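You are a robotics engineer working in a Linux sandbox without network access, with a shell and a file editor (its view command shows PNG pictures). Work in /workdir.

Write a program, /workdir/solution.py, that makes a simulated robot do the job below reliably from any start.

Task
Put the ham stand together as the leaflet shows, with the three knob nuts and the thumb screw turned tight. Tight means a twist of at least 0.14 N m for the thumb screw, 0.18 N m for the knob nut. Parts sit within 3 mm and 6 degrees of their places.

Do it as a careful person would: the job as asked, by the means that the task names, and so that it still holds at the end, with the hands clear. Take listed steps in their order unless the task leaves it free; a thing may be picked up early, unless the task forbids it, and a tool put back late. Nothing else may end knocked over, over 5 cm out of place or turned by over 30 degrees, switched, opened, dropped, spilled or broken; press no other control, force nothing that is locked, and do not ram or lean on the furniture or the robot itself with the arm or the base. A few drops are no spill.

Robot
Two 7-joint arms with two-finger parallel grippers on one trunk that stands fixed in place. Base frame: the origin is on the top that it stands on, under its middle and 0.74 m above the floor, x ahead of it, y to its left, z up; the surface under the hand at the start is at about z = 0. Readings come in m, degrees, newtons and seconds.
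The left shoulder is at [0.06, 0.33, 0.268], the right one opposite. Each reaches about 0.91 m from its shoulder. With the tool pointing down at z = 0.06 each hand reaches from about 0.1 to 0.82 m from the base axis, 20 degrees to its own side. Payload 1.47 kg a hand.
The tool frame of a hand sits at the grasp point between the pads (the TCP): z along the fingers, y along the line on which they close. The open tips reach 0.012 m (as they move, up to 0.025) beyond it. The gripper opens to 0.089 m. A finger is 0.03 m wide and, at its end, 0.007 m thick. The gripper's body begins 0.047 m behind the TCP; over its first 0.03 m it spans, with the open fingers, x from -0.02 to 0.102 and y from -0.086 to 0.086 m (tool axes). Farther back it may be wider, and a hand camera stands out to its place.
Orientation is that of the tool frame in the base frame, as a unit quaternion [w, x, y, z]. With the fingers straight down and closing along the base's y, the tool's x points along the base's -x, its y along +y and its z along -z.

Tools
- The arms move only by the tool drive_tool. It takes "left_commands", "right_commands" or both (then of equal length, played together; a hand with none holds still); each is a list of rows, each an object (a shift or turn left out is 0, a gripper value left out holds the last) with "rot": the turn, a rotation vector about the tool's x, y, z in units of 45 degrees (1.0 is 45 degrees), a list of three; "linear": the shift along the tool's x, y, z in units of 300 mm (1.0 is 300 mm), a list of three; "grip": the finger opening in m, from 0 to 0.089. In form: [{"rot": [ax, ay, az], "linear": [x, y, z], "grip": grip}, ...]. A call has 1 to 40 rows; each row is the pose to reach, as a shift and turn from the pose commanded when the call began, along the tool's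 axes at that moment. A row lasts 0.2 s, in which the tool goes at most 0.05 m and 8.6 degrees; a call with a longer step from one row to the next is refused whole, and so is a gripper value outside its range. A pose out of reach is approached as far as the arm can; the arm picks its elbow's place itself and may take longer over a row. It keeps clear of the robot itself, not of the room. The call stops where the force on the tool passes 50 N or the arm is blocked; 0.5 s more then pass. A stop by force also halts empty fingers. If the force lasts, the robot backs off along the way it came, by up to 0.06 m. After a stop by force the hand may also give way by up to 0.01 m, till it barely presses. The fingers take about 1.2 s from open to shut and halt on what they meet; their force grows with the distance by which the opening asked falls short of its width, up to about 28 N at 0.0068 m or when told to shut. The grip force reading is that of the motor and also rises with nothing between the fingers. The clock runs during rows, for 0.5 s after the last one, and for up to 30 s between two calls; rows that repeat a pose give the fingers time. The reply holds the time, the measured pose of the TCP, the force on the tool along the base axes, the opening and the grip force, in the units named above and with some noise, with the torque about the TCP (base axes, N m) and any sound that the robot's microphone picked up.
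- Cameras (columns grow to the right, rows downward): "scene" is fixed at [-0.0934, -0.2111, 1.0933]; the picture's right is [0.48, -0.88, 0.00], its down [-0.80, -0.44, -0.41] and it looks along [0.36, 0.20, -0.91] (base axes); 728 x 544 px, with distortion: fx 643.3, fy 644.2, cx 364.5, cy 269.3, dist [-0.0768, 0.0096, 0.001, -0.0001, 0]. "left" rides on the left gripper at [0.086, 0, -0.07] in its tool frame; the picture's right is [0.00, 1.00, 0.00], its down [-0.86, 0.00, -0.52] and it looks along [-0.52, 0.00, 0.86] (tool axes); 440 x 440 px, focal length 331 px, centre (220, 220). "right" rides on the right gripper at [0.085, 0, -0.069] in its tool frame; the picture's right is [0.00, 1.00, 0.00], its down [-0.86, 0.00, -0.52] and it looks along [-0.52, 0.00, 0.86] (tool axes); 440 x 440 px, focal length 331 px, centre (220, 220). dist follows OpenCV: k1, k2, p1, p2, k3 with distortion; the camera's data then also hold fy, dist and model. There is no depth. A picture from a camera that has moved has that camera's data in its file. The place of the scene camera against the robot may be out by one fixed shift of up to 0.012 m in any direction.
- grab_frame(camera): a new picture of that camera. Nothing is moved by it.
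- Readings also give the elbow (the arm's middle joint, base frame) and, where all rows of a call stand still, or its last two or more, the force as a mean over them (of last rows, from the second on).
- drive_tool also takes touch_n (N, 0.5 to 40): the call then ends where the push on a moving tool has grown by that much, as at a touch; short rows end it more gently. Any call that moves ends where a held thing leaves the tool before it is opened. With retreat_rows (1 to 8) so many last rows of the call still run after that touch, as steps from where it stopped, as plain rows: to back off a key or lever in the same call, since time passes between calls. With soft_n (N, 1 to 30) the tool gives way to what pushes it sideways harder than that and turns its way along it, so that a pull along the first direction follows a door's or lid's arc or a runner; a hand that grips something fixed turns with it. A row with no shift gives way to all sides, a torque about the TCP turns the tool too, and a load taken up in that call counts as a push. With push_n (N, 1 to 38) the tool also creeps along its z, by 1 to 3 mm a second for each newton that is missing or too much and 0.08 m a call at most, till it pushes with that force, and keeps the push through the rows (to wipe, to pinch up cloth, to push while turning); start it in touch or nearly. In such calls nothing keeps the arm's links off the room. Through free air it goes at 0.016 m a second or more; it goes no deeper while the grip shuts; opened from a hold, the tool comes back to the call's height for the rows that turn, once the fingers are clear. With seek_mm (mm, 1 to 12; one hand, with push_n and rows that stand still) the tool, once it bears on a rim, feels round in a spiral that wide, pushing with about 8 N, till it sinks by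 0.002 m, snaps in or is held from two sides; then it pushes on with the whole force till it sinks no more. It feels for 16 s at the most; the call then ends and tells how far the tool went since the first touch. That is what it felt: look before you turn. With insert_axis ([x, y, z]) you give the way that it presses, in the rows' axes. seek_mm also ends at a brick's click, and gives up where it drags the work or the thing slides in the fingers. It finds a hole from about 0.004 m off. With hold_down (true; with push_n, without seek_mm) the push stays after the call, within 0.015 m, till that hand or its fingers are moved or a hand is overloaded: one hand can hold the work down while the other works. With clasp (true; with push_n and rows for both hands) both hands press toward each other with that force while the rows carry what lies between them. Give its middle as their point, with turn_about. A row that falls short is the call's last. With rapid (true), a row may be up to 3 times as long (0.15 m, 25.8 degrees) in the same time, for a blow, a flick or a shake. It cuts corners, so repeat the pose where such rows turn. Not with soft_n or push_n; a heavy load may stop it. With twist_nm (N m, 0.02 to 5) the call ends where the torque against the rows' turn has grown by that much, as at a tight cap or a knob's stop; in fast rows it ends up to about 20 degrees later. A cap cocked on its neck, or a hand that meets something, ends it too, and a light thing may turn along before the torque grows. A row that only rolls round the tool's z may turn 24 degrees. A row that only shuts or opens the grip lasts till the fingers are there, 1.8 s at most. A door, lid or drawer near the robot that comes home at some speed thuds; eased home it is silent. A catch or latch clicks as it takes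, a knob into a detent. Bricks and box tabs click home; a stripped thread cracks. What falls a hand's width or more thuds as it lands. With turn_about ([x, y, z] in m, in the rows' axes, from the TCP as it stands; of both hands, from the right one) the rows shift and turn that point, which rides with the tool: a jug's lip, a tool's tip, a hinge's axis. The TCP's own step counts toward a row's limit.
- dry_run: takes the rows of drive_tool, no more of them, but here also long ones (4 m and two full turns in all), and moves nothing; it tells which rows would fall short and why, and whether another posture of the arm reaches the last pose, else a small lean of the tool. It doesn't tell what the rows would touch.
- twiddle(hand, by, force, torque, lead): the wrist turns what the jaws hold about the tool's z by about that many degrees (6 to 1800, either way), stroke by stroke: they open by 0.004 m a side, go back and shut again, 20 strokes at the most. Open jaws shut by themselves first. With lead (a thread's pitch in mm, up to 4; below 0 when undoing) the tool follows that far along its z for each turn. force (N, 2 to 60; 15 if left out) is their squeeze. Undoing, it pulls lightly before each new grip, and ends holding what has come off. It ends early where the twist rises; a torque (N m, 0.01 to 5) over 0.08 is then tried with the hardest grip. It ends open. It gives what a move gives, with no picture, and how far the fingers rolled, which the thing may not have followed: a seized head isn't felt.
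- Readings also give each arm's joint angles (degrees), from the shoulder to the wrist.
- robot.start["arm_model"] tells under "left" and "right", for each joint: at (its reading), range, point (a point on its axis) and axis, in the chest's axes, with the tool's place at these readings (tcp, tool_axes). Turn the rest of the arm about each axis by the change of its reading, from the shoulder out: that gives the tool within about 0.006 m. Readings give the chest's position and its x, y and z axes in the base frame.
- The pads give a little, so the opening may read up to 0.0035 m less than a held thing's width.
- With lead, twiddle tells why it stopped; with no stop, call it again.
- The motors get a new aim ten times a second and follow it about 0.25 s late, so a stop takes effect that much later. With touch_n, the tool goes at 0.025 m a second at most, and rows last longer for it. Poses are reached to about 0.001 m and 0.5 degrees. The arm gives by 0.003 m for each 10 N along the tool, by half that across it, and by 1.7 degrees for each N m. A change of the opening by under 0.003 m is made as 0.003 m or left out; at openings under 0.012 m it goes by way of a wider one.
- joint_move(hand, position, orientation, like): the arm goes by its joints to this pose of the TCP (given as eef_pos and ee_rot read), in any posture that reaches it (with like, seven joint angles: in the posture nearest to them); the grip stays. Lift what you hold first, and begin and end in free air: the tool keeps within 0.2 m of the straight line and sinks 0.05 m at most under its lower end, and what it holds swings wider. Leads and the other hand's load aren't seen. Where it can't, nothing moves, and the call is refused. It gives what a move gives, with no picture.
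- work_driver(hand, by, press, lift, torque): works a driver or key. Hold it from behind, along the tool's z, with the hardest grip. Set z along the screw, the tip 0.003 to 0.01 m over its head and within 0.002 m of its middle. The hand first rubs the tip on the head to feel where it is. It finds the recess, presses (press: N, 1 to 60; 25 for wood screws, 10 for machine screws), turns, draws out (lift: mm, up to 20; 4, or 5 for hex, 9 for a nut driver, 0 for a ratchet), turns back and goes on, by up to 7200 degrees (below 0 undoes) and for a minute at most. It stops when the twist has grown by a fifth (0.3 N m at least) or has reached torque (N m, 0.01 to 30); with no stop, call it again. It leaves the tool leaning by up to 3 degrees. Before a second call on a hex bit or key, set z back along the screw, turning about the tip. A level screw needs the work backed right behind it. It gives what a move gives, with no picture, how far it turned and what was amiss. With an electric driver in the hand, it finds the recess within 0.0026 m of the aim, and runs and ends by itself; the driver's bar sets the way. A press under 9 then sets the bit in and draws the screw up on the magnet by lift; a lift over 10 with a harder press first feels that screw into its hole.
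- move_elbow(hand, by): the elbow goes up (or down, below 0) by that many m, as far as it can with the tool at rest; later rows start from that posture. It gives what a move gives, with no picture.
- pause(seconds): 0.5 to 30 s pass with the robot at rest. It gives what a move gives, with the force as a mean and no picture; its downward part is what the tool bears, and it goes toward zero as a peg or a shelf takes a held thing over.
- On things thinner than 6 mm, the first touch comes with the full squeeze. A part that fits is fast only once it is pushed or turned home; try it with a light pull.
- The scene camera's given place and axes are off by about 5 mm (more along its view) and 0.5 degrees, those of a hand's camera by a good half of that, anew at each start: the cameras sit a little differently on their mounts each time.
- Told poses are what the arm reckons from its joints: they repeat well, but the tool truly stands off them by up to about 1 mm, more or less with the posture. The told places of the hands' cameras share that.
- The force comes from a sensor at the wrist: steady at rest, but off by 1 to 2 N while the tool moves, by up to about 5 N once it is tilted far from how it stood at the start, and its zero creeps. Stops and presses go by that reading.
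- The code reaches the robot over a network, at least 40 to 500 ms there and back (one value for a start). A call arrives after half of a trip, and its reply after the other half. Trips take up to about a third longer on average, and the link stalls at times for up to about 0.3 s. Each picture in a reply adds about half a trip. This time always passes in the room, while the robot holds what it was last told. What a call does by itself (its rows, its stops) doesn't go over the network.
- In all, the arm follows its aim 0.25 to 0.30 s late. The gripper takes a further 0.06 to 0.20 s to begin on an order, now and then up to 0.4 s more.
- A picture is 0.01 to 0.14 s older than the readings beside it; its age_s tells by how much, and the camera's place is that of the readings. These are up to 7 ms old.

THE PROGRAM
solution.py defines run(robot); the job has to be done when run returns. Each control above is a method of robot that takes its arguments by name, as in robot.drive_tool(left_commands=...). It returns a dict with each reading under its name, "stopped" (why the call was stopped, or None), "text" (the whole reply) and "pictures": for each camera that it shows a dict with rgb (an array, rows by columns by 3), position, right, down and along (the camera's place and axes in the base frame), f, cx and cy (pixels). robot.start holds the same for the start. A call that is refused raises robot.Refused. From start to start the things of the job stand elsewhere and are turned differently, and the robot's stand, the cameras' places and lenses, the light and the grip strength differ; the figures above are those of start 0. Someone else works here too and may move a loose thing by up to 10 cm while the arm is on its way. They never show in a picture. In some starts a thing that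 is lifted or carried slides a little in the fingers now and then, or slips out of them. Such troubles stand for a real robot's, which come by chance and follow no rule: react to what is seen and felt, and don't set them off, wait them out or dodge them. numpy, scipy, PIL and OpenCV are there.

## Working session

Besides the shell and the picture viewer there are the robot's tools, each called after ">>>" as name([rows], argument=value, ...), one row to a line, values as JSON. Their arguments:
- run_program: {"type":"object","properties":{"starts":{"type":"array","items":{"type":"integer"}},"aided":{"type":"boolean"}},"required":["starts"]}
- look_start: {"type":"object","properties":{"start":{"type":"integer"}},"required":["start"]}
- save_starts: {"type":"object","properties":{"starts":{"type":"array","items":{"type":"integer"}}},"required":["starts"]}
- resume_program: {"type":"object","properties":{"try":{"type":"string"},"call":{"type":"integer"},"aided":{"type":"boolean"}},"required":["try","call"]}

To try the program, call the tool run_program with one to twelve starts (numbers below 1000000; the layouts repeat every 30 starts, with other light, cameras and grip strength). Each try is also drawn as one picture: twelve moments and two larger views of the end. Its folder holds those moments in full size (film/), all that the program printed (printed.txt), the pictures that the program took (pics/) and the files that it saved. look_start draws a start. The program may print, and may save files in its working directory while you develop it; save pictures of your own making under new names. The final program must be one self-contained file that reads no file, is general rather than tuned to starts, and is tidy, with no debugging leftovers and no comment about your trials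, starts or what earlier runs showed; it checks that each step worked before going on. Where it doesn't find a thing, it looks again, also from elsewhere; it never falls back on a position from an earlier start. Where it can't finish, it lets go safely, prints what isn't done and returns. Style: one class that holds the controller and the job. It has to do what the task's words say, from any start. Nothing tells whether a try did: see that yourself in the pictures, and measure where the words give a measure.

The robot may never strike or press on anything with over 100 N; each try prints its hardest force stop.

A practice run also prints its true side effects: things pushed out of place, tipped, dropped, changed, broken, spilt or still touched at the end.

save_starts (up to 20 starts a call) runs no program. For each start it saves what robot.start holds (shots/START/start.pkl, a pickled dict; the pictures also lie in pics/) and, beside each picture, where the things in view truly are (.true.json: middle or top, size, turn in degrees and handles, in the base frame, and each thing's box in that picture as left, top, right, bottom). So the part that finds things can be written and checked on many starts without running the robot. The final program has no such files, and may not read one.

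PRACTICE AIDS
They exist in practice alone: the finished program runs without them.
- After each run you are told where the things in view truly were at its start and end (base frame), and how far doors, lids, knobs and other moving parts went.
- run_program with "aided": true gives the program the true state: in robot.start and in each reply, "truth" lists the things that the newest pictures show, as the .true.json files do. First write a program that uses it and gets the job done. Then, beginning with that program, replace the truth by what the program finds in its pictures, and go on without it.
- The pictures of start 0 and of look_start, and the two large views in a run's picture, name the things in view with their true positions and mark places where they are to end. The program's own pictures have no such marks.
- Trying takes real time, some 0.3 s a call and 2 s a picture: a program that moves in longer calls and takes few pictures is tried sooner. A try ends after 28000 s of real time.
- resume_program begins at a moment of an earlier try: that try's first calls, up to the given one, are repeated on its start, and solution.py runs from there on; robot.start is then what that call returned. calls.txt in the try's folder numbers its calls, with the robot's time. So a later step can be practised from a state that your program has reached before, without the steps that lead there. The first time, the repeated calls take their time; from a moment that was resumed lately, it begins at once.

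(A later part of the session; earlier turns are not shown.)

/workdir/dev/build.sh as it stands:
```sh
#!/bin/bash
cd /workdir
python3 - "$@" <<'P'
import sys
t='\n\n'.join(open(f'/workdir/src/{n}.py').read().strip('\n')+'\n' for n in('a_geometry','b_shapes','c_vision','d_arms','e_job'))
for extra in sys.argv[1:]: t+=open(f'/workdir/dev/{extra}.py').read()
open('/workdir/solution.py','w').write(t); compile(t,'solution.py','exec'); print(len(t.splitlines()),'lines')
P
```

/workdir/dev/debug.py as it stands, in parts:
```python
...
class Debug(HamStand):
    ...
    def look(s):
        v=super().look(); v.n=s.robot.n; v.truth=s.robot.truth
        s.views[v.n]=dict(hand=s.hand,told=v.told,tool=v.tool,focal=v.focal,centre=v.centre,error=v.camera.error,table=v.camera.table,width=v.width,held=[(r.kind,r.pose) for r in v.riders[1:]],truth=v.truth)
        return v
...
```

```bash
cd /workdir; sed -n 1,380p src/e_job.py
```

```text
# ---------------------------------------------------------------------------------------- the job

def leaflet_step(name, kind, on, seat, entry, twist=0.0):
    """The part sits at seat in the frame of what it is on, entry below where the two first meet. A knob has a least twist."""
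    return Record(name=name, kind=kind, on=on, seat=shift(*np.array(seat) * MM), entry=entry * MM, twist=twist)


STEPS = (leaflet_step("column", "column", "board", (-135, 0, 26), 17),
         leaflet_step("first knob nut", "nut", "board", (*STUDS[0], 31), 12, 0.2),
         leaflet_step("second knob nut", "nut", "board", (*STUDS[1], 31), 12, 0.2),
         leaflet_step("cradle block", "block", "board", (90, 0, 26), 32),
         leaflet_step("third knob nut", "nut", "board", (*STUDS[2], 46), 12, 0.2),
         leaflet_step("swivel cradle", "cradle", "cradle block", (45, 0, 2), 18),
         leaflet_step("square arm", "arm", "column", (0, 0, 5), 80),
         leaflet_step("hoop", "hoop", "square arm", (0, 0, 99), 26),
         leaflet_step("thumb screw", "screw", "hoop", (0, 0, 98), 16, 0.16),
         leaflet_step("drip dish", "dish", "board", (-45, 0, 20), 6))
RACK = {"arm": shift(-0.05, 0, 0.004) @ turn(z=90), "hoop": shift(0.035, 0, 0.006) @ turn(z=90)}
SEARCH_ORDER = ("column", "hoop", "block", "dish", "cradle", "arm", "screw", "nut")
OUTLOOKS = ((0.42, (-60, -25, 10, 45)), (0.32, (-80, -40, 0, 40, 80)), (0.5, (-45, -10, 25, 60)))  # reach, bearings
PITCH = 1.25 * MM
NOTCH = 7.5  # degrees between the poses of a turning stroke
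HOVER = 0.08  # how far back from a grip the hand first looks at the part
LIFT = 0.05
SQUEEZE = 0.011  # by how much the opening asked for falls short of a gripped width
PLAY = 4.5  # degrees by which the square arm can turn in the column, either way
TRIES = 10


def destination(poses, rise, stroke=0):
    """Poses that would all do for a part, with the room wanted above them and for turning it on to the next ones."""
    return Record(poses=np.array(poses), rise=rise, stroke=stroke)


class HamStand:
    """Finds the parts and mounts them in the leaflet's order. One hand works while the other is parked."""

    def __init__(self, robot):
        self.robot, self.state = robot, robot.start
        chest = np.array(self.state["chest position"])
        self.arms = {hand: arm_from(self.state["arm_model"][hand], chest) for hand in HANDS}
        self.cameras = {hand: Record(mount=inverse(self.tool(hand)) @ picture_pose(self.state["pictures"][hand]), error=EYE)
                        for hand in HANDS}
        self.own = [thing_at("pole", EYE)] + [thing_at("mount", shift(*arm.shoulder[:2])) for arm in self.arms.values()]
        self.aside = {hand: shift(*arm.shoulder[:2]) @ turn(z=140 * np.sign(arm.shoulder[1])) for hand, arm in self.arms.items()}
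        self.fixtures, self.loose, self.mounted, self.done = [], [], {}, set()
        self.hand, self.held, self.outline = "right", None, None
        self.balked, self.margin = [], 0.002

    # ------------------------------------------------------------------------------ what is where

    def things(self, *but):
        """Everything but what the hand holds."""
        everything = [*self.own, *self.fixtures, *self.mounted.values(), *self.loose]
        return [thing for thing in everything if all(thing is not one for one in (self.held, *but))]

    def parked(self, hand):
        """The other arm, as it stands while this hand works."""
        return [thing_at("limb", pose) for other, pose in self.aside.items() if other != hand]

    def parts(self, kind):
        return [part for part in self.loose if part.kind == kind]

    def note(self, thing, pose):
        """Notes a thing's new pose; what is mounted goes along with the board."""
        change = pose @ inverse(thing.pose)
        for one in self.mounted.values() if thing.kind == "board" else [thing]:
            one.pose = change @ one.pose

    def seat(self, step):
        return self.mounted[step.on].pose @ step.seat

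    def seats(self, step):
        """The poses in which the step's part sits right, in the tightening sense."""
        turns = 24 if step.twist else SHAPES[step.kind].turns
        poses = [self.seat(step) @ turn(z=-360 * k / turns) for k in range(turns)]
        return destination(poses, step.entry + LIFT, 2 if step.twist else 0)

    def assume(self, step, height=0.0):
        """Notes a step's part as being so far over its seat; a knob keeps its turn."""
        part, seat = self.mounted[step.name], self.seat(step)
        part.pose = seat @ shift(z=height) @ turn(z=heading(inverse(seat) @ part.pose) if step.twist else 0)

    # ------------------------------------------------------------------------------------- moving

    def tool(self, hand=None):
        hand = hand or self.hand
        w, x, y, z = self.state[hand + "_ee_rot"]
        return frame(Rotation.from_quat([x, y, z, w]).as_matrix().T, self.state[hand + "_eef_pos"])

    def reading(self, name):
        return np.array(self.state[f"{self.hand}_{name}"])

    def call(self, control, **arguments):
        """Runs one of the robot's controls, and keeps track of what the hand holds."""
        self.state = getattr(self.robot, control)(**arguments)
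        if self.held:
            self.note(self.held, self.tool() @ inverse(self.held.grip.pose))
            if self.reading("width") < self.held.grip.width - 0.007 or "left the tool" in (self.state["stopped"] or ""):
                part, self.held = self.held, None
                part.lost = True
                raise RuntimeError(f"the {part.kind} slipped out of the fingers")

    def drive(self, poses, openings=(), **options):
        """Leads the working hand through these poses, a row each. Tells why it stopped early, if it did."""
        base, waiting = self.tool(), list(itertools.zip_longest(poses, openings))
        while waiting:
            rows = []
            for pose, opening in itertools.takewhile(lambda row: apart(base, row[0])[1] < 172, waiting[:40]):
                change = inverse(base) @ pose
                rows.append({"rot": (rotation_vector(change) / 45).tolist(), "linear": (change[:3, 3] / 0.3).tolist()})
                if opening is not None:
                    rows[-1]["grip"] = float(opening)
            self.call("drive_tool", **{self.hand + "_commands": rows}, **options)
            if self.state["stopped"]:
                return self.state["stopped"]
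            base, waiting = waiting[len(rows) - 1][0], waiting[len(rows):]
        return None

    def go(self, poses, goal, opening=None):
        """Moves through free air towards a goal. A hand that falls short goes back a little, and shuns that goal."""
        way = [self.tool(), *poses]
        stopped = self.drive([*poses, poses[-1]], [opening])
        gaps = [np.dot(apart(self.tool(), pose), (1, 0.002)) for pose in way]
        if stopped or gaps[-1] > 0.012:
            self.balked.append((self.hand, goal))
            back = way[np.argmin(gaps)::-1][:4]
            self.drive(line(self.tool(), back[0]) + back[1:])
            raise RuntimeError(f"the {self.hand} hand fell short of a pose: {stopped or 'out of reach'}")

    def move(self, pose, stride=0.03):
        self.go(line(self.tool(), pose, stride), pose)

    def feel(self, pose, force, stride=0.005):
        """Goes slowly and straight to a pose. Tells whether it touched something on the way."""
        return bool(self.drive(line(self.tool(), pose, stride) + [pose], touch_n=force))

    def fingers(self, opening):
        self.drive([self.tool()], [opening])

    def balls(self, opening=None):
        """The balls that cover the working hand and what it holds."""
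        width = round(float(self.reading("width")), 3)
        balls = np.vstack([hand_balls(one, one) for one in {width, opening or width}])
        if self.held:
            edges = self.held.shape.edges[:, :3]
            points = moved(inverse(self.held.grip.pose), edges[::max(1, len(edges) // 60)])
            balls = np.vstack([balls, np.c_[points, np.full(len(points), 0.003)]])
        return balls

    def repose(self, pose):
        """Goes by the joints to a pose, into the elbow-up posture that all planning takes for granted, if the robot can."""
        x, y, z, w = Rotation.from_matrix(pose[:3, :3]).as_quat().tolist()
        with contextlib.suppress(self.robot.Refused):
            self.call("joint_move", hand=self.hand, position=pose[:3, 3].tolist(), orientation=[w, x, y, z],
                      like=postures(self.arms[self.hand], pose[None])[0][0].tolist())

    def travel(self, goal, opening=None):
        """Goes to a pose round all that is in the way, and raises the elbow again wherever it has strayed."""
        arm, things = self.arms[self.hand], self.things() + self.parked(self.hand)
        rows = route(arm, self.tool(), goal, self.balls(opening), things, 0.0 if self.balked else 0.006)
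        if not rows:
            self.balked.append((self.hand, goal))
            raise RuntimeError(f"there is no free way for the {self.hand} hand")
        for leg in np.array_split(rows, math.ceil(len(rows) / 18)):
            self.go(leg, goal, opening)
            change = np.linspace(self.reading("joint angles"), postures(arm, leg[-1:])[0][0], 7)
            if abs(change[0, 2]) > 25 and clearance(arm, change, self.balls(), things).min() > 0.012:
                self.repose(leg[-1])

    def outlook(self, reach, bearing):
        """The pose from which the hand sees the table round its shoulder; a bearing above 0 is outward."""
        shoulder = self.arms[self.hand].shoulder
        eye = shift(*shoulder[:2], 0.55) @ turn(z=bearing * np.sign(shoulder[1])) @ shift(reach)
        return eye @ turn(z=180) @ turn(y=23) @ DOWN @ shift(*-self.cameras[self.hand].mount[:3, 3])

    def park(self):
        self.travel(self.aside[self.hand] @ shift(0.55, 0, 0.35) @ turn(z=180) @ DOWN)

    def take_turn(self, hand):
        if hand != self.hand:
            self.park()
            self.hand = hand

    def unfold(self):
        """Leaves the right arm parked, and the left one over the table."""
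        self.repose(self.outlook(0.42, 45))
        self.take_turn("left")
        self.repose(self.outlook(0.42, -25))

    # ------------------------------------------------------------------------------------ looking

    def look(self):
        picture = self.robot.grab_frame(camera=self.hand)["pictures"][self.hand]
        view = new_view(picture, self.cameras[self.hand], self.reading("eef_pos"), float(self.reading("width")))
        if self.held:
            view.riders.append(thing_at(self.held.kind, view.tool @ inverse(self.held.grip.pose)))
        return view

    def survey(self):
        """Finds everything on the table anew, and looks again from elsewhere while something is missing."""
        views = []
        for reach, bearings in OUTLOOKS:
            for hand in sorted(HANDS, key=lambda one: one != self.hand):
                order = bearings if hand == self.hand else bearings[::-1]
                self.take_turn(hand)
                for bearing in order:
                    self.travel(self.outlook(reach, bearing), WIDEST)
                    views.append(self.look())
            if self.take_stock(views):
                return
        if "board" not in self.mounted or self.mounted["board"].lost:
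            raise RuntimeError("the board is not to be seen")

    def take_stock(self, views):
        """Lists what these views show. Tells whether nothing is missing."""
        by_camera = [[view for view in views if view.camera is camera] for camera in self.cameras.values()]
        uncalibrated = [own for own in by_camera if own[0].camera.error is EYE]
        for own in by_camera:
            own[0].camera.table = table_light(own)
        self.outline = table_outline(table_map(views))
        self.fixtures, self.loose = [], []
        found = searched("board", views, self.own, self.outline)
        if not found:
            return False
        board = self.mounted.setdefault("board", found)
        self.note(board, found.pose)
        for kind in ("leaflet", "tray", "rack"):
            self.fixtures += filter(None, [searched(kind, views, self.things(), self.outline)])
        for own in uncalibrated:
            calibrate(own, [board, *self.fixtures])
        wanted = [step.kind for step in STEPS if step.name not in self.mounted]
        self.loose = [part for part in self.racked(views) if part.kind in wanted]
        for kind in SEARCH_ORDER:
            for _ in range(wanted.count(kind) - len(self.parts(kind))):
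                self.loose += filter(None, [searched(kind, views, self.things(), self.outline)])
        for own in uncalibrated:
            calibrate(own, [board, *self.fixtures, *self.loose])
        for thing in [board, *self.fixtures, *self.loose]:
            fit = fitted(thing, views, self.things(), spread(3, 3, 1, 0.3, 0.3, 2))
            self.note(thing, settled(fit, self.things(thing), 0.003 if thing.kind in GRIPS else 1.0))
            thing.lost = False
        return len(self.loose) == len(wanted) and len(self.fixtures) == 3

    def racked(self, views):
        """The parts that stand in the rack, whichever way round it is."""
        ways = [[]]
        for rack, flip in itertools.product([thing for thing in self.fixtures if thing.kind == "rack"], (0, 180)):
            guesses = [thing_at(kind, rack.pose @ turn(z=flip) @ slot, sunk=0.03) for kind, slot in RACK.items()]
            fits = [fitted(guess, views, self.things(), spread(3, 3, 1, 0.5, 0.5, 2)) for guess in guesses]
            ways.append([fit for fit in fits if fit.support > 0.6])
        return max(ways, key=lambda fits: sum(fit.support for fit in fits))

    def sighted(self, thing, views, unsure, wider, pivot=None):
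        """The thing's pose in these views if they show it about where it should be, else None.

        A pose farther off, within wider, is believed only if it fits clearly better.
        """
        near, far = (fitted(thing, views, self.things(), one, pivot) for one in (unsure, wider))
        fit = far if far.support > max(near.support + 0.06, 0.6) else near
        return fit.pose if fit.support > 0.5 and fit.length > 40 else None

    def resight(self, thing, views, unsure, wider):
        pose = self.sighted(thing, views, unsure, wider)
        if pose is None:
            thing.lost = True
            raise RuntimeError(f"the {thing.kind} is not where it was")
        self.note(thing, pose)

    def sight_turn(self, part, views, yaws):
        """Notes the part as turned by the one of these angles that fits the views best."""
        turned = [thing_at(part.kind, part.pose @ turn(z=yaw)) for yaw in yaws]
        unsure = spread(0.5, 0.5, 1, 0.3, 0.3, (yaws[1] - yaws[0]) / 3)
        part.pose = max(turned, key=lambda one: fitted(one, views, self.things(part), unsure).support).pose

    def sight_held(self, view):
        """Notes how the held part sits in the fingers. One that isn't seen there is put back where it came from."""
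        part, rider = self.held, view.riders[1]
        pivot = view.tool @ shift(*moved(inverse(part.grip.pose), part.grip.point))
        pose = self.sighted(rider, [view], spread(0.7, 0.3, 0.4, 0.3, 0.5, 0.4), spread(4, 0.5, 4, 0.7, 7, 0.7), pivot)
        if pose is None:
            self.put_back()
            raise RuntimeError(f"the {part.kind} is not seen in the fingers")
        rider.pose, part.grip.pose = pose, inverse(pose) @ view.tool
        part.pose = self.tool() @ inverse(part.grip.pose)

    def sight_seat(self, step, views):
        """Notes where the board is, and the part that takes this step's one."""
        board, bearer = self.mounted["board"], self.mounted[step.on]
        self.resight(board, views, spread(1.5, 1.5, 0.2, 0.03, 0.03, 0.5), spread(8, 8, 0.2, 0.03, 0.03, 3))
        if bearer is not board:
            pose = self.sighted(bearer, views, spread(0.7, 0.7, 0.2, 0.5, 0.5, 2), spread(1.5, 1.5, 0.5, 1.5, 1.5, 5))
            bearer.pose = bearer.pose if pose is None else pose

    def vantage(self, point, height, views=()):
        """A view down on a point from about this height, and from another side than these views; None if there is none."""
        poses = np.array([shift(*point) @ turn(z=yaw) @ DOWN @ shift(slant * height - 0.086, 0, 0.07 - height)
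                          for yaw in range(0, 360, 20) for slant in (0.45, 0.8)])
        dislike = [3 * hidden(point[None] + (0, 0, 0.03), eye, self.things())[0]
                   + sum(4 * math.exp(-np.linalg.norm(eye - view.told[:3, 3]) / 0.08) for view in views)
                   for eye in (poses @ self.cameras[self.hand].mount)[:, :3, 3]]
        costs = {hand: self.access(hand, poses, self.balls(), self.things()) + dislike + (hand != self.hand)
                 for hand in ([self.hand] if self.held else HANDS)}
        hand = min(costs, key=lambda one: costs[one].min())
        if not np.isfinite(costs[hand].min()):
            return None
        self.take_turn(hand)
        self.travel(poses[costs[hand].argmin()], None if self.held else WIDEST)
        return self.look()

    def find(self, thing):
        """Finds a thing that isn't where it was: from above that place, else by a new survey."""
        spot, views = moved(thing.pose, thing.shape.middle) * (1, 1, 0), []
        along = list(self.mounted.values()) if thing.kind == "board" else [thing]
        for _ in range(3):
            views += filter(None, [self.vantage(spot, 0.35 + thing.shape.radius / 2, views)])
            found = len(views) > 1 and searched(thing.kind, views, self.things(*along), self.outline)
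            if found:
                self.note(thing, found.pose)
                thing.lost, thing.sunk = False, 0.0
                return
        if self.held:
            self.put_back()
        self.survey()

    # ----------------------------------------------------------------------------------- planning

    def at_a_loss(self, trouble):
        """Ends this go, and lets the next one plan with less caution."""
        self.balked, self.margin = [], max(self.margin - 0.002, -0.004)
        raise RuntimeError(trouble)

    def access(self, hand, poses, balls, things, back=0.0, rise=0.0):
        """What it costs a hand to work at each pose, with room to back off along the tool and to rise."""
        costs, things = np.zeros(len(poses)), things + self.parked(hand)
        stops = [poses, *[shift(z=up) @ poses for up in np.arange(rise, 0.005, -0.02)],
                 *[poses @ shift(z=-behind) for behind in np.arange(back, 0.005, -0.03)]]
        for tools in stops:
            for pose in [pose for one, pose in self.balked if one == hand]:
                alike = np.einsum("nij,ij->n", tools[:, :3, :3], pose[:3, :3]) > 2.5
                costs[alike & (np.linalg.norm(tools[:, :3, 3] - pose[:3, 3], axis=1) < 0.025)] = np.inf
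            live = np.isfinite(costs)
            if live.any():
                costs[live] = np.maximum(costs[live], effort(self.arms[hand], tools[live], balls, things, self.margin))
        return costs

    def handling(self, hand, part, place, grips, most_lean):
        """The cost of each grip on the part at each pose of a place, and the wrist's roll there."""
        tools = place.poses[:, None] @ np.array([grip.pose for grip in grips])
        widths = np.broadcast_to([grip.width for grip in grips], tools.shape[:2])
        costs, rolls = np.where(lean(tools) < most_lean, lean(tools) / 30, np.inf), np.zeros(tools.shape[:2])
        for width in np.unique(widths[np.isfinite(costs)]):
            some, balls = np.isfinite(costs) & (widths == width), hand_balls(width, opening_for(width))
            costs[some] += self.access(hand, tools[some], balls, self.things(part), HOVER, place.rise)
            rolls[some] = postures(self.arms[hand], tools[some])[0][:, 6]
        return np.max([np.roll(costs, -k, 0) for k in range(place.stroke + 1)], 0), rolls

    def takings(self, hand, part, pose, place, most_lean):
        """The best grips with which a hand can take the part at a pose for this place, with their costs and rolls."""
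        grips = [grip for grip in grips_of(part.kind) if abs((pose @ grip.pose)[2, 1]) < 0.35
                 and max(lean(pose @ grip.pose), lean(place.poses @ grip.pose).min()) < most_lean]
        if not grips:
            return []
        costs, rolls = self.handling(hand, part, destination([pose], part.sunk + LIFT), grips, most_lean)
        costs = costs[0] + [grip.dislike + 4 * abs((pose @ grip.pose)[2, 1]) for grip in grips]
        costs += np.abs(rolls[0] - self.state[hand + "_joint angles"][6]) / 800 + 0.2 * (hand != self.hand)
        order = np.argsort(costs + [lean(place.poses @ grip.pose).min() / 30 for grip in grips])
        return [(grips[k], costs[k], rolls[0, k]) for k in order[:max(6, 600 // len(place.poses))] if np.isfinite(costs[k])]

    def plans(self, part, place, pose=None):
        """The ways to bring the part to a place with one grip, the best first: from a pose, or from where it is."""
        for most_lean in (8, 33, 66):
            found = []
            for hand in HANDS:
                if pose is None and part is self.held:
                    takings = [(part.grip, 0.0, self.reading("joint angles")[6])] * (hand == self.hand)
                else:
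                    takings = self.takings(hand, part, part.pose if pose is None else pose, place, most_lean)
                if takings:
                    grips, first_costs, first_rolls = zip(*takings)
```

```bash
cd /workdir; sed -n 381,760p src/e_job.py
```

```text
                    costs, rolls = self.handling(hand, part, place, grips, most_lean)
                    costs += first_costs + np.abs(rolls - first_rolls) / 800
                    found += [Record(cost=row.min(), hand=hand, grip=grips[row.argmin()], way=k, pose=place.poses[k])
                              for k, row in enumerate(costs) if np.isfinite(row.min())]
            if found:
                return sorted(found, key=lambda plan: plan.cost)
        return []

    def free_spots(self, part, towards, reserved):
        """Spots of the table with room for the part, in easy reach of the shoulders nearest to it and to a point."""
        spots = np.array(list(itertools.product(np.arange(0.1, 0.7, 0.03), np.arange(-0.7, 0.7, 0.03), [0.0])))
        room = [cv2.pointPolygonTest(self.outline.astype(np.float32), (x, y), True) - 0.05 for x, y, _ in spots]
        room = np.min([room, *[box_distance(thing, spots) for thing in self.things(part) + reserved]], 0) - part.shape.radius
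        costs = np.where(room > 0.012, 0.3 * np.exp(-np.abs(room) / 0.05), np.inf)
        for point in (part.pose[:3, 3], towards):
            shoulder = min((arm.shoulder for arm in self.arms.values()), key=lambda one: np.linalg.norm(one - point))
            costs += 9 * (np.linalg.norm(spots[:, :2] - shoulder[:2], axis=1) - 0.47) ** 2
            costs += 0.1 * np.linalg.norm(spots - point, axis=1)
        chosen = []
        while np.isfinite(costs.min()) and len(chosen) < 5:
            chosen.append(spots[costs.argmin()])
            costs[np.linalg.norm(spots - chosen[-1], axis=1) < 0.08] = np.inf
        return chosen

    def layings(self, part, towards, *reserved):
        """Plans that set the part down on a free spot of the table, the more upright ones first."""
        spots = self.free_spots(part, towards, list(reserved))
        for rest in sorted(part.shape.rests, key=lambda one: -one[2, 2]) if spots else ():
            turns = part.shape.turns if abs(rest[2, 2]) < 0.99 else 1
            poses = [shift(*spot) @ turn(z=yaw) @ rest @ turn(z=360 * k / turns)
                     for spot in spots for yaw in range(0, 360, 30) for k in range(turns)]
            yield from self.plans(part, destination(poses, LIFT))[:12:3]

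    def detour(self, part, step):
        """A plan that sets the part down on the table where it can be gripped better."""
        second_best = None
        for plan in self.layings(part, self.seat(step)[:3, 3]):
            if self.plans(part, self.seats(step), plan.pose):
                return plan
            second_best = second_best or plan
        return second_best or self.at_a_loss(f"no hand can move the {part.kind}")

    def arc(self, step, seat, things):
        """The hand and the upright poses, in the tightening sense, with which the knob at this seat is best turned."""
        grip = GRIPS[step.kind][0]
        lowest = shift(*moved(seat, grip.point)) @ DOWN @ shift(z=0.005 - finger_reach(grip.width))
        poses = np.array([swung(lowest, seat[:3, 3], -yaw) for yaw in np.arange(0, 360, NOTCH)])
        arcs = []
        for hand in HANDS:
            costs = self.access(hand, poses, hand_balls(grip.width, grip.width + 0.012), things, rise=LIFT)
            start, length = longest_run(np.where(costs < 1.2, costs, np.inf), 22)
            arcs.append((min(length, 13) + 4 * (hand == self.hand and length > 8), hand, np.roll(poses, -start, 0)[:length]))
        return max(arcs, key=lambda arc: arc[0])[1:]

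    def in_way(self, pose):
        """The things that the board would meet on its way to this pose."""
        board = self.mounted["board"]
        rim = np.vstack([moved(one, board.shape.edges[:, :3]) for one in between(board.pose, pose, 8)])
        return [thing for thing in self.things(*self.mounted.values())
                if depth_outside(thing.shape.planes, moved(inverse(thing.pose), rim)).min() < 0.008]

    def workable(self, pose, stroke, cleared=()):
        """Whether, with the board at this pose, each knob that is left could be turned in strokes of so many degrees."""
        stand = {"board": thing_at("board", pose)}
        around = self.things(*self.mounted.values(), *self.parts("column"), *cleared)
        for step in STEPS:
            seat = stand[step.on].pose @ step.seat
            if step.twist and step.name not in self.done:
                if NOTCH * (len(self.arc(step, seat, [*around, *stand.values()])[1]) - 1) < stroke:
                    return False
            stand[step.name] = thing_at(step.kind, seat)
        return True

    def better_place(self):
        """The nearest pose along the board's own length where all knobs are well within reach; None if there is none."""
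        for way in sorted(np.linspace(-0.2, 0.2, 41), key=abs):
            pose = self.mounted["board"].pose @ shift(way)
            blocking = self.in_way(pose)
            if all(thing.kind in GRIPS for thing in blocking):
                if all(self.workable(pose @ shift(slack), 60, blocking) for slack in (0, -0.01, 0.01)):
                    return pose
        return None

    # ----------------------------------------------------------------------------------- handling

    def grasp(self, part, plan):
        """Closes the fingers on the part, looking at it from farther off and from close by on the way."""
        self.take_turn(plan.hand)
        grip, planned = plan.grip, part.pose @ plan.grip.pose
        self.travel(planned @ shift(z=-HOVER), opening_for(grip.width))
        for unsure in (2.0, 1.0):
            self.resight(part, [self.look()], spread(unsure, unsure, 0.15, 0.1, 0.1, 1.5 * unsure), spread(5, 5, 3, 5, 5, 8))
            if apart(planned, part.pose @ grip.pose)[0] > 0.008:
                raise RuntimeError(f"the {part.kind} lies otherwise than was planned for")
            self.move(part.pose @ grip.pose @ shift(z=-0.035))
        if not self.feel(part.pose @ grip.pose, 6):
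            self.fingers(max(0.0, grip.width - SQUEEZE))
            if -0.005 < self.reading("width") - grip.width < 0.004:
                part.grip, part.home, self.held = squared_up(grip, inverse(part.pose) @ self.tool()), part.pose, part
                return
            self.fingers(opening_for(grip.width))
        part.lost = True
        self.move(planned @ shift(z=-HOVER))
        raise RuntimeError(f"the fingers did not get hold of the {part.kind}")

    def pick(self, part, plan):
        """Grips the part and lifts it; out of a socket by feel."""
        self.grasp(part, plan)
        clear = shift(z=part.sunk + LIFT) @ self.tool()
        if part.sunk and self.feel(shift(z=part.sunk) @ self.tool(), 12):
            part.lost = True
            self.release()
            raise RuntimeError(f"the {part.kind} is stuck")
        self.move(clear, 0.015)

    def release(self):
        """Opens the fingers a little and draws the hand back."""
        part, self.held = self.held, None
        self.fingers(min(part.grip.width + 0.012, WIDEST))
        self.move(self.tool() @ shift(z=-HOVER), 0.02)

    def put_down(self, pose):
        """Sets the held part down on the table."""
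        self.travel(shift(z=LIFT) @ pose @ self.held.grip.pose)
        self.sight_held(self.look())
        target = pose @ self.held.grip.pose
        self.move(shift(z=0.006) @ target)
        self.feel(shift(z=-0.006) @ target, 2.5, 0.001)
        self.held.sunk = 0.0
        self.release()

    def put_back(self):
        """Lowers the held part by touch to where it came from, and lets go. It has to be found anew."""
        part = self.held
        self.travel(shift(z=part.sunk + LIFT) @ part.home @ part.grip.pose)
        self.feel(shift(z=-0.003) @ part.home @ part.grip.pose, 3)
        part.lost = True
        self.release()

    def make_room(self):
        """If a knob would be out of easy reach, clears the way and slides the board by its long stud and its pin."""
        board = self.mounted["board"]
        pose = None if self.workable(board.pose, 45) else self.better_place()
        if pose is None:
            return
        for part in self.in_way(pose):
            plan = next(self.layings(part, part.pose[:3, 3], thing_at("board", pose)), None)
            self.pick(part, plan or self.at_a_loss(f"no hand can move the {part.kind} out of the board's way"))
            self.put_down(plan.pose)
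        plans = self.plans(board, destination([pose], 0.0)) or self.at_a_loss("no hand can slide the board")
        self.grasp(board, plans[0])
        self.drive(line(self.tool(), shift(*(pose - board.pose)[:3, 3]) @ self.tool(), 0.005), touch_n=25)
        self.release()
        self.resight(board, [self.look()], spread(2, 2, 0.2, 0.03, 0.03, 2), spread(5, 5, 0.2, 0.03, 0.03, 6))

    def above(self, step):
        """How far the held part is above its seat."""
        return (inverse(self.seat(step)) @ self.held.pose)[2, 3]

    def set_in(self, step, way):
        """Brings the held part over its seat, lines it up by eye, and lowers it by touch."""
        def target(height):
            return shift(z=height) @ self.seats(step).poses[way] @ self.held.grip.pose

        views = []
        for height, lead in ((step.entry + LIFT, self.travel), (step.entry + 0.008, self.move)):
            lead(target(height))
            views.append(self.look())
            self.sight_held(views[-1])
            self.sight_seat(step, views)
        self.move(target(step.entry + 0.003))
        for height, stride in ((step.entry - 0.005, 0.0012), (0.004, 0.005), (-0.004, 0.0012)):
            if height < self.above(step) and self.feel(target(height), 4 if step.twist else 6, stride):
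                break
        enough = step.entry - 0.003 if step.twist else min(0.0025, step.entry / 4)
        if self.above(step) > enough:
            self.drive([self.tool()] * 3, push_n=10, seek_mm=3, insert_axis=(-self.tool()[2, :3]).tolist())
        if self.above(step) > enough:
            self.move(shift(z=step.entry + 0.02 - self.above(step)) @ self.tool())
            raise RuntimeError(f"the {step.name} did not go in")
        if step.twist:
            self.drive([swung(self.tool(), self.held.pose[:3, 3], -yaw) for yaw in range(5, 31, 5)], push_n=3)

    # ------------------------------------------------------------------------------------ turning

    def strokes(self, arc, width):
        """Turns the knob on by quick strokes, most of a turn in all. Tells whether its twist rose."""
        marks = [*arc[:-1:3], arc[-1]]
        poses, openings = marks + marks[::-1], [width - SQUEEZE] * len(marks) + [width + 0.008] * len(marks)
        count = 40 // len(poses)
        return bool(self.drive(poses * count, openings * count, twist_nm=0.22))

    def rewind(self, arc, width):
        self.fingers(width + 0.008)
        self.move(arc[0])

    def tighten(self, step, arc, width):
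        """Turns the knob on in small steps, till it is well tight or the fingers slip. Tells whether it is tight."""
        self.rewind(arc, width)
        idle, twists, most = self.reading("torque")[2], [0.0] * 3, 0.0
        self.fingers(width - SQUEEZE)
        for count in range(3 * min(len(arc) - 1, 8)):
            self.drive([self.tool() @ turn(z=NOTCH / 3)] * 2)
            twists.append(self.reading("torque")[2] - idle)
            twist = np.mean(twists[-3:])
            most = max(most, twist)
            if most > step.twist + 0.09 or (most > step.twist and twist < most - 0.06) or (count > 7 and max(twists) < 0.07):
                break
        return most > step.twist

    def turn_home(self, step, arc, width):
        """Runs the knob down its thread and tightens it. Tells whether it got tight, and then still holds it."""
        for left in range(math.ceil(1.3 * step.entry / PITCH), 0, -1):
            if self.strokes(arc, width) or left == 1:
                if self.tighten(step, arc, width):
                    return True
                self.rewind(arc, width)
        return False

    def straighten(self, bearer):
        """Turns a part that the gripped screw has dragged along back to the middle of its play. Tells whether it is there."""
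        for _ in range(5):
            views = [self.look()]
            self.sight_turn(bearer, views, range(-12, 13, 6))
            pose = self.sighted(bearer, views, spread(0.7, 0.7, 0.3, 0.5, 0.5, 3), spread(2, 2, 0.5, 1.5, 1.5, 5))
            if pose is None:
                break
            bearer.pose, off = pose, heading(inverse(self.mounted["board"].pose) @ pose)
            if abs(off) < 2:
                return True
            beyond = off - np.clip(off, -PLAY, PLAY)
            self.drive([self.tool() @ turn(z=roll) for roll in (*np.linspace(0, off + beyond, 8), off, off)])
        return False

    def screw_down(self, step):
        """Turns the knob of this step till it is tight, with the hand that has more room for it."""
        knob, width = self.mounted[step.name], GRIPS[step.kind][0].width
        hand, arc = self.arc(step, self.seat(step), self.things(knob))
        if len(arc) < 5:
            self.at_a_loss(f"no hand has room to turn the {step.name}")
        self.take_turn(hand)
        self.travel(shift(z=LIFT) @ arc[0], width + 0.012)
        before = self.seat(step)
        self.sight_seat(step, [self.look()])
        arc = shift(*(self.seat(step) - before)[:3, 3]) @ arc
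        self.move(shift(z=step.entry + 0.016) @ arc[0])
        tight = not self.feel(arc[0], 6) and self.turn_home(step, arc, width)
        self.assume(step, 0.0 if tight else step.entry / 3)
        square = tight and (step.on == "board" or self.straighten(self.mounted[step.on]))
        self.fingers(width + 0.012)
        self.move(shift(z=LIFT) @ self.tool(), 0.02)
        if not square:
            raise RuntimeError(f"the {step.on} does not stand square" if tight else f"the {step.name} does not get tight")

    # -------------------------------------------------------------------------------------- steps

    def enlist(self, step, part, height):
        """Counts a loose part as this step's; a knob stands so high over its seat."""
        self.loose = [other for other in self.loose if other is not part]
        self.mounted[step.name] = part
        self.assume(step, height if step.twist else 0.0)

    def fetch(self, step):
        """Brings a part into this step's seat, or else to where it can be gripped better."""
        if not self.parts(step.kind):
            self.survey()
        seat = self.seat(step)[:3, 3]
        parts = [self.held] if self.held else sorted(self.parts(step.kind), key=lambda one: math.dist(one.pose[:3, 3], seat))
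        if not parts:
            raise RuntimeError(f"no {step.kind} is to be seen")
        direct = [(plan, part) for part in parts for plan in self.plans(part, self.seats(step))[:1]]
        plan, part = min(direct, key=lambda pair: pair[0].cost) if direct else (self.detour(parts[0], step), parts[0])
        if not self.held:
            self.pick(part, plan)
        if not direct:
            self.put_down(plan.pose)
            return
        self.set_in(step, plan.way)
        self.enlist(step, part, self.above(step))
        self.release()

    def sits(self, step, views, slack):
        """Whether these views show the step's part square to its seat, and at most so far off it."""
        self.sight_seat(step, views)
        part = self.mounted[step.name]
        if step.twist:
            self.sight_turn(part, views, range(0, 60, 12))
        pose = self.sighted(part, views, spread(0.7, 0.7, 1, 0.7, 0.7, 3), spread(3, 3, 5, 5, 5, 6))
        part.pose, part.lost = part.pose if pose is None else pose, pose is None
        off = inverse(self.seat(step)) @ part.pose
        distance, angle = apart(turn(z=heading(off)) if step.twist else EYE, off)
        return not part.lost and distance < slack and angle < 5

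    def check(self, step, views, slack):
        """Looks from up to three sides till it is sure that the step's part sits right. Tells whether it does."""
        while not (views and self.sits(step, views, slack)):
            view = len(views) < 3 and self.vantage(self.seat(step)[:3, 3], 0.22, views)
            if not view:
                return False
            views.append(view)
        return True

    def seated(self, step, views):
        """Whether the step's part is in its seat, tight or not. If it isn't, it counts as loose again."""
        if self.check(step, views, step.entry + 0.002 if step.twist else 0.003):
            return True
        self.mounted[step.name].sunk = step.entry
        self.loose.append(self.mounted.pop(step.name))
        return False

    def get_ready(self, step):
        """Finds what has gone astray, which may have dropped into this step's seat, and makes room for the work."""
        if "board" not in self.mounted:
            self.survey()
        if self.held and self.held.kind != step.kind:
            self.put_back()
        for part in self.parts(step.kind):
            if part.lost and step.name not in self.mounted and math.dist(part.pose[:2, 3], self.seat(step)[:2, 3]) < 0.03:
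                self.enlist(step, part, 0.7 * step.entry)
                self.seated(step, [])
        while lost := [thing for thing in [self.mounted["board"], *self.loose] if thing.lost]:
            self.find(lost[0])
        if not self.held and "cradle block" not in self.mounted:
            self.make_room()

    def advance(self, step):
        """One go at a step, from however things stand. Tells whether the step is done."""
        self.get_ready(step)
        views = []
        if step.name not in self.mounted:
            self.fetch(step)
            if step.name not in self.mounted:
                return False
            views.append(self.look())
        if not self.seated(step, views):
            raise RuntimeError(f"the {step.name} does not sit right")
        if step.twist:
            self.screw_down(step)
            if not self.check(step, [self.look()], 0.003):
                raise RuntimeError(f"the {step.name} is tight but not down on its seat")
        self.done.add(step.name)
        return True

    def mount(self, step):
        self.balked, self.margin = [], 0.002
        for _ in range(TRIES):
            try:
                if self.advance(step):
                    return True
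            except (RuntimeError, self.robot.Refused) as trouble:
                print(f"{step.name}: {trouble}")
        return False

    def work(self):
        left = STEPS
        try:
            self.unfold()
            left = list(itertools.dropwhile(self.mount, STEPS))
            if self.held:
                self.put_back()
            self.park()
        except (RuntimeError, self.robot.Refused) as trouble:
            print(trouble)
        print("Not done: " + ", ".join(step.name for step in left) if left else "The ham stand is put together.")


def run(robot):
    HamStand(robot).work()
```

```bash
cd /workdir; sed -i "s/error=v.camera.error,table=v.camera.table,width/error=v.camera.error,table=getattr(v.camera,'table',None),width/" dev/debug.py; grep -n "table=" dev/debug.py | cut -c1-220; cat dev/fake.py dev/ff.sh; dev/build.sh debug stress
```

```text
32:        s.views[v.n]=dict(hand=s.hand,told=v.told,tool=v.tool,focal=v.focal,centre=v.centre,error=v.camera.error,table=getattr(v.camera,'table',None),width=v.width,held=[(r.kind,r.pose) for r in v.riders[1:]],truth=v.
51:        for v in views: s.views[v.n].update(error=v.camera.error,table=v.camera.table,held=[(r.kind,r.pose) for r in v.riders[1:]])
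# offline planning test: kinematic robot, perfect sight
exec(open('/workdir/dev/data.py').read()); src('a_geometry','b_shapes','c_vision','d_arms','e_job')
def layout(n):
    for d in SURVEYS:
        if int(d.split('start')[1])%30==n: return survey(d)[2]
    T={}
    for c in('scene','left','right'):
        j=json.load(open(f'/workdir/shots/{n}/pics/000_{c}.true.json')); j=j if isinstance(j,list) else j['things']
        for t in j: T[(t['name'],tuple(t['centre']))]=t
    return list(T.values())
class Kin:
    Refused=KeyError
    def __init__(s,st): s.start=dict(st)
    def put(s,h,P):
        f=s.f; x,y,z,w=Rotation.from_matrix(P[:3,:3]).as_quat(); f.state[h+'_eef_pos']=P[:3,3]; f.state[h+'_ee_rot']=[w,x,y,z]; f.state[h+'_joint angles']=postures(f.arms[h],P[None])[0][0]
    def joint_move(s,**k): s.put(k['hand'],quatpose(k['position'],k['orientation'])); s.f.t+=4; return s.f.state
    def move_elbow(s,**k): return s.f.state
    def pause(s,**k): return s.f.state
    def drive_tool(s,**k):
        f=s.f; h=f.hand; f.state['stopped']=None; f.t+=.8
        base=f.tool(); last=base; rows=k[h+'_commands']; assert 1<=len(rows)<=40; Ps=[]
        for r in rows:
            P=base@shift(*np.array(r['linear'])*.3)@turn(*np.array(r['rot'])*45); d,a=apart(last,P); rv=rotation_vector(inverse(last)@P)
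            assert d<=.05 and (a<=8.6 or (a<=24 and np.hypot(*rv[:2])<1)),(d,a); last=P; f.t+=.2; Ps.append(P)
            if 'grip' in r: f.state[h+'_width']=r['grip']+(0.011 if r['grip']>0 else .002)*(r['grip']<f.state[h+'_width']-.005 and len(rows)==1); f.t+=.7*(d<1e-6 and a<1e-3)
        if 'twist_nm' in k and f.nst>3: f.state['stopped']='twist'
        f.nst+='twist_nm' in k
        if 'touch_n' in k and f.held and k['touch_n']==2.5: last=shift(z=.006)@last
        q,st=postures(f.arms[h],np.array(Ps)); err=np.abs(forward(f.arms[h],q)[0]-np.array(Ps)).max()
        if err>.001: f.ev.append(f'!IK{err*1000:.0f}')
        s.put(h,last); return f.state
class Fake(HamStand):
    def __init__(s,n):
        st=pickle.load(open(f'/workdir/shots/{n}/start.pkl','rb')); r=Kin(st); r.f=s; super().__init__(r); s.n=n; s.t=0; s.ev=[]; s.nst=0
        s.j=[i for i,d in enumerate(SURVEYS) if int(d.split('start')[1])%30==n][0]
    def look(s): return Record(told=s.tool())
    def tighten(s,*a): super().tighten(*a); return True
    def straighten(s,b): return True
    def take_stock(s,views):
        K,_=pickle.load(open(f'/workdir/tmp/known{s.j}.pkl','rb')); s.outline=np.array([[-.1,-.9],[.75,-.9],[.75,.9],[-.1,.9]]); n=0
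        for k,P in K[3:]:
            t=thing_at(k,P); n+=k=="nut"; t.pose=shift(*P[:3,3])@turn(z=heading(P)) if k in RACK else settled(t,[],1)
            if k in RACK: t.pose[2,3]=RACK[k][2,3]; t.sunk=.03
            if k=='board': s.mounted['board']=t
            elif k in('leaflet','tray','rack'): s.fixtures.append(t)
            elif k!='nut' or n<4: s.loose.append(t)
        return True
    def sighted(s,t,*a,**k): return t.pose
    def sight_held(s,v): pass
    def check(s,*a): return True
    def grasp(s,part,plan):
        s.ev.append(f"{part.kind[:3]}:{plan.hand[0]}{lean(part.pose@plan.grip.pose):.0f}"+(f"w{plan.grip.width*1000:.0f}" if part.kind in('dish','cradle') else '')); super().grasp(part,plan)
        if part.kind=='board': s.ev[-1]+='(%.0f,%.0f)'%tuple(apart(part.pose,plan.pose)*np.array([1000,1]))
    def set_in(s,step,way):
        s.ev[-1]+=f">{lean(s.seats(step).poses[way]@s.held.grip.pose):.0f}"; super().set_in(step,way); s.note(s.held,s.seats(step).poses[way]); s.held.grip.pose=inverse(s.held.pose)@s.tool()
    def put_down(s,pose): s.ev[-1]+=f">table{math.degrees(math.acos(min(1,pose[2,2]))):.0f}"; super().put_down(pose); 
    def screw_down(s,step):
        hand,arc=s.arc(step,s.seat(step),s.things(s.mounted[step.name])); s.ev[-1]+=f"/{hand[0]}{7.5*(len(arc)-1):.0f}"; s.nst=0; s.mounted[step.name].pose=shift(z=.007)@s.mounted[step.name].pose; super().screw_down(step)
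if __name__=='__main__':
    for n in eval(sys.argv[1]):
        if n in (9,17,19,21): continue
        t=time.time(); f=Fake(n); f.work(); print(n,f'{f.t:.0f}s cpu{time.time()-t:.0f}',' '.join(f.ev),flush=True)
#!/bin/bash
cd /workdir; export OMP_NUM_THREADS=1 OPENBLAS_NUM_THREADS=1
timeout 570 python3 dev/fake.py "list(${1:-range(30)})[::2]" > tmp/f0.txt 2>&1 &
timeout 570 python3 dev/fake.py "list(${1:-range(30)})[1::2]" > tmp/f1.txt 2>&1; wait
cat tmp/f0.txt tmp/f1.txt | grep -v "put together" | uniq -c | sed 's/^ *1 //; s/[a-z]*:[lr]0\(w[0-9]*\)\?>0\(\/[lr]\(158\|75\|68\)\)\? *//g' | cut -c1-200
1747 lines
```

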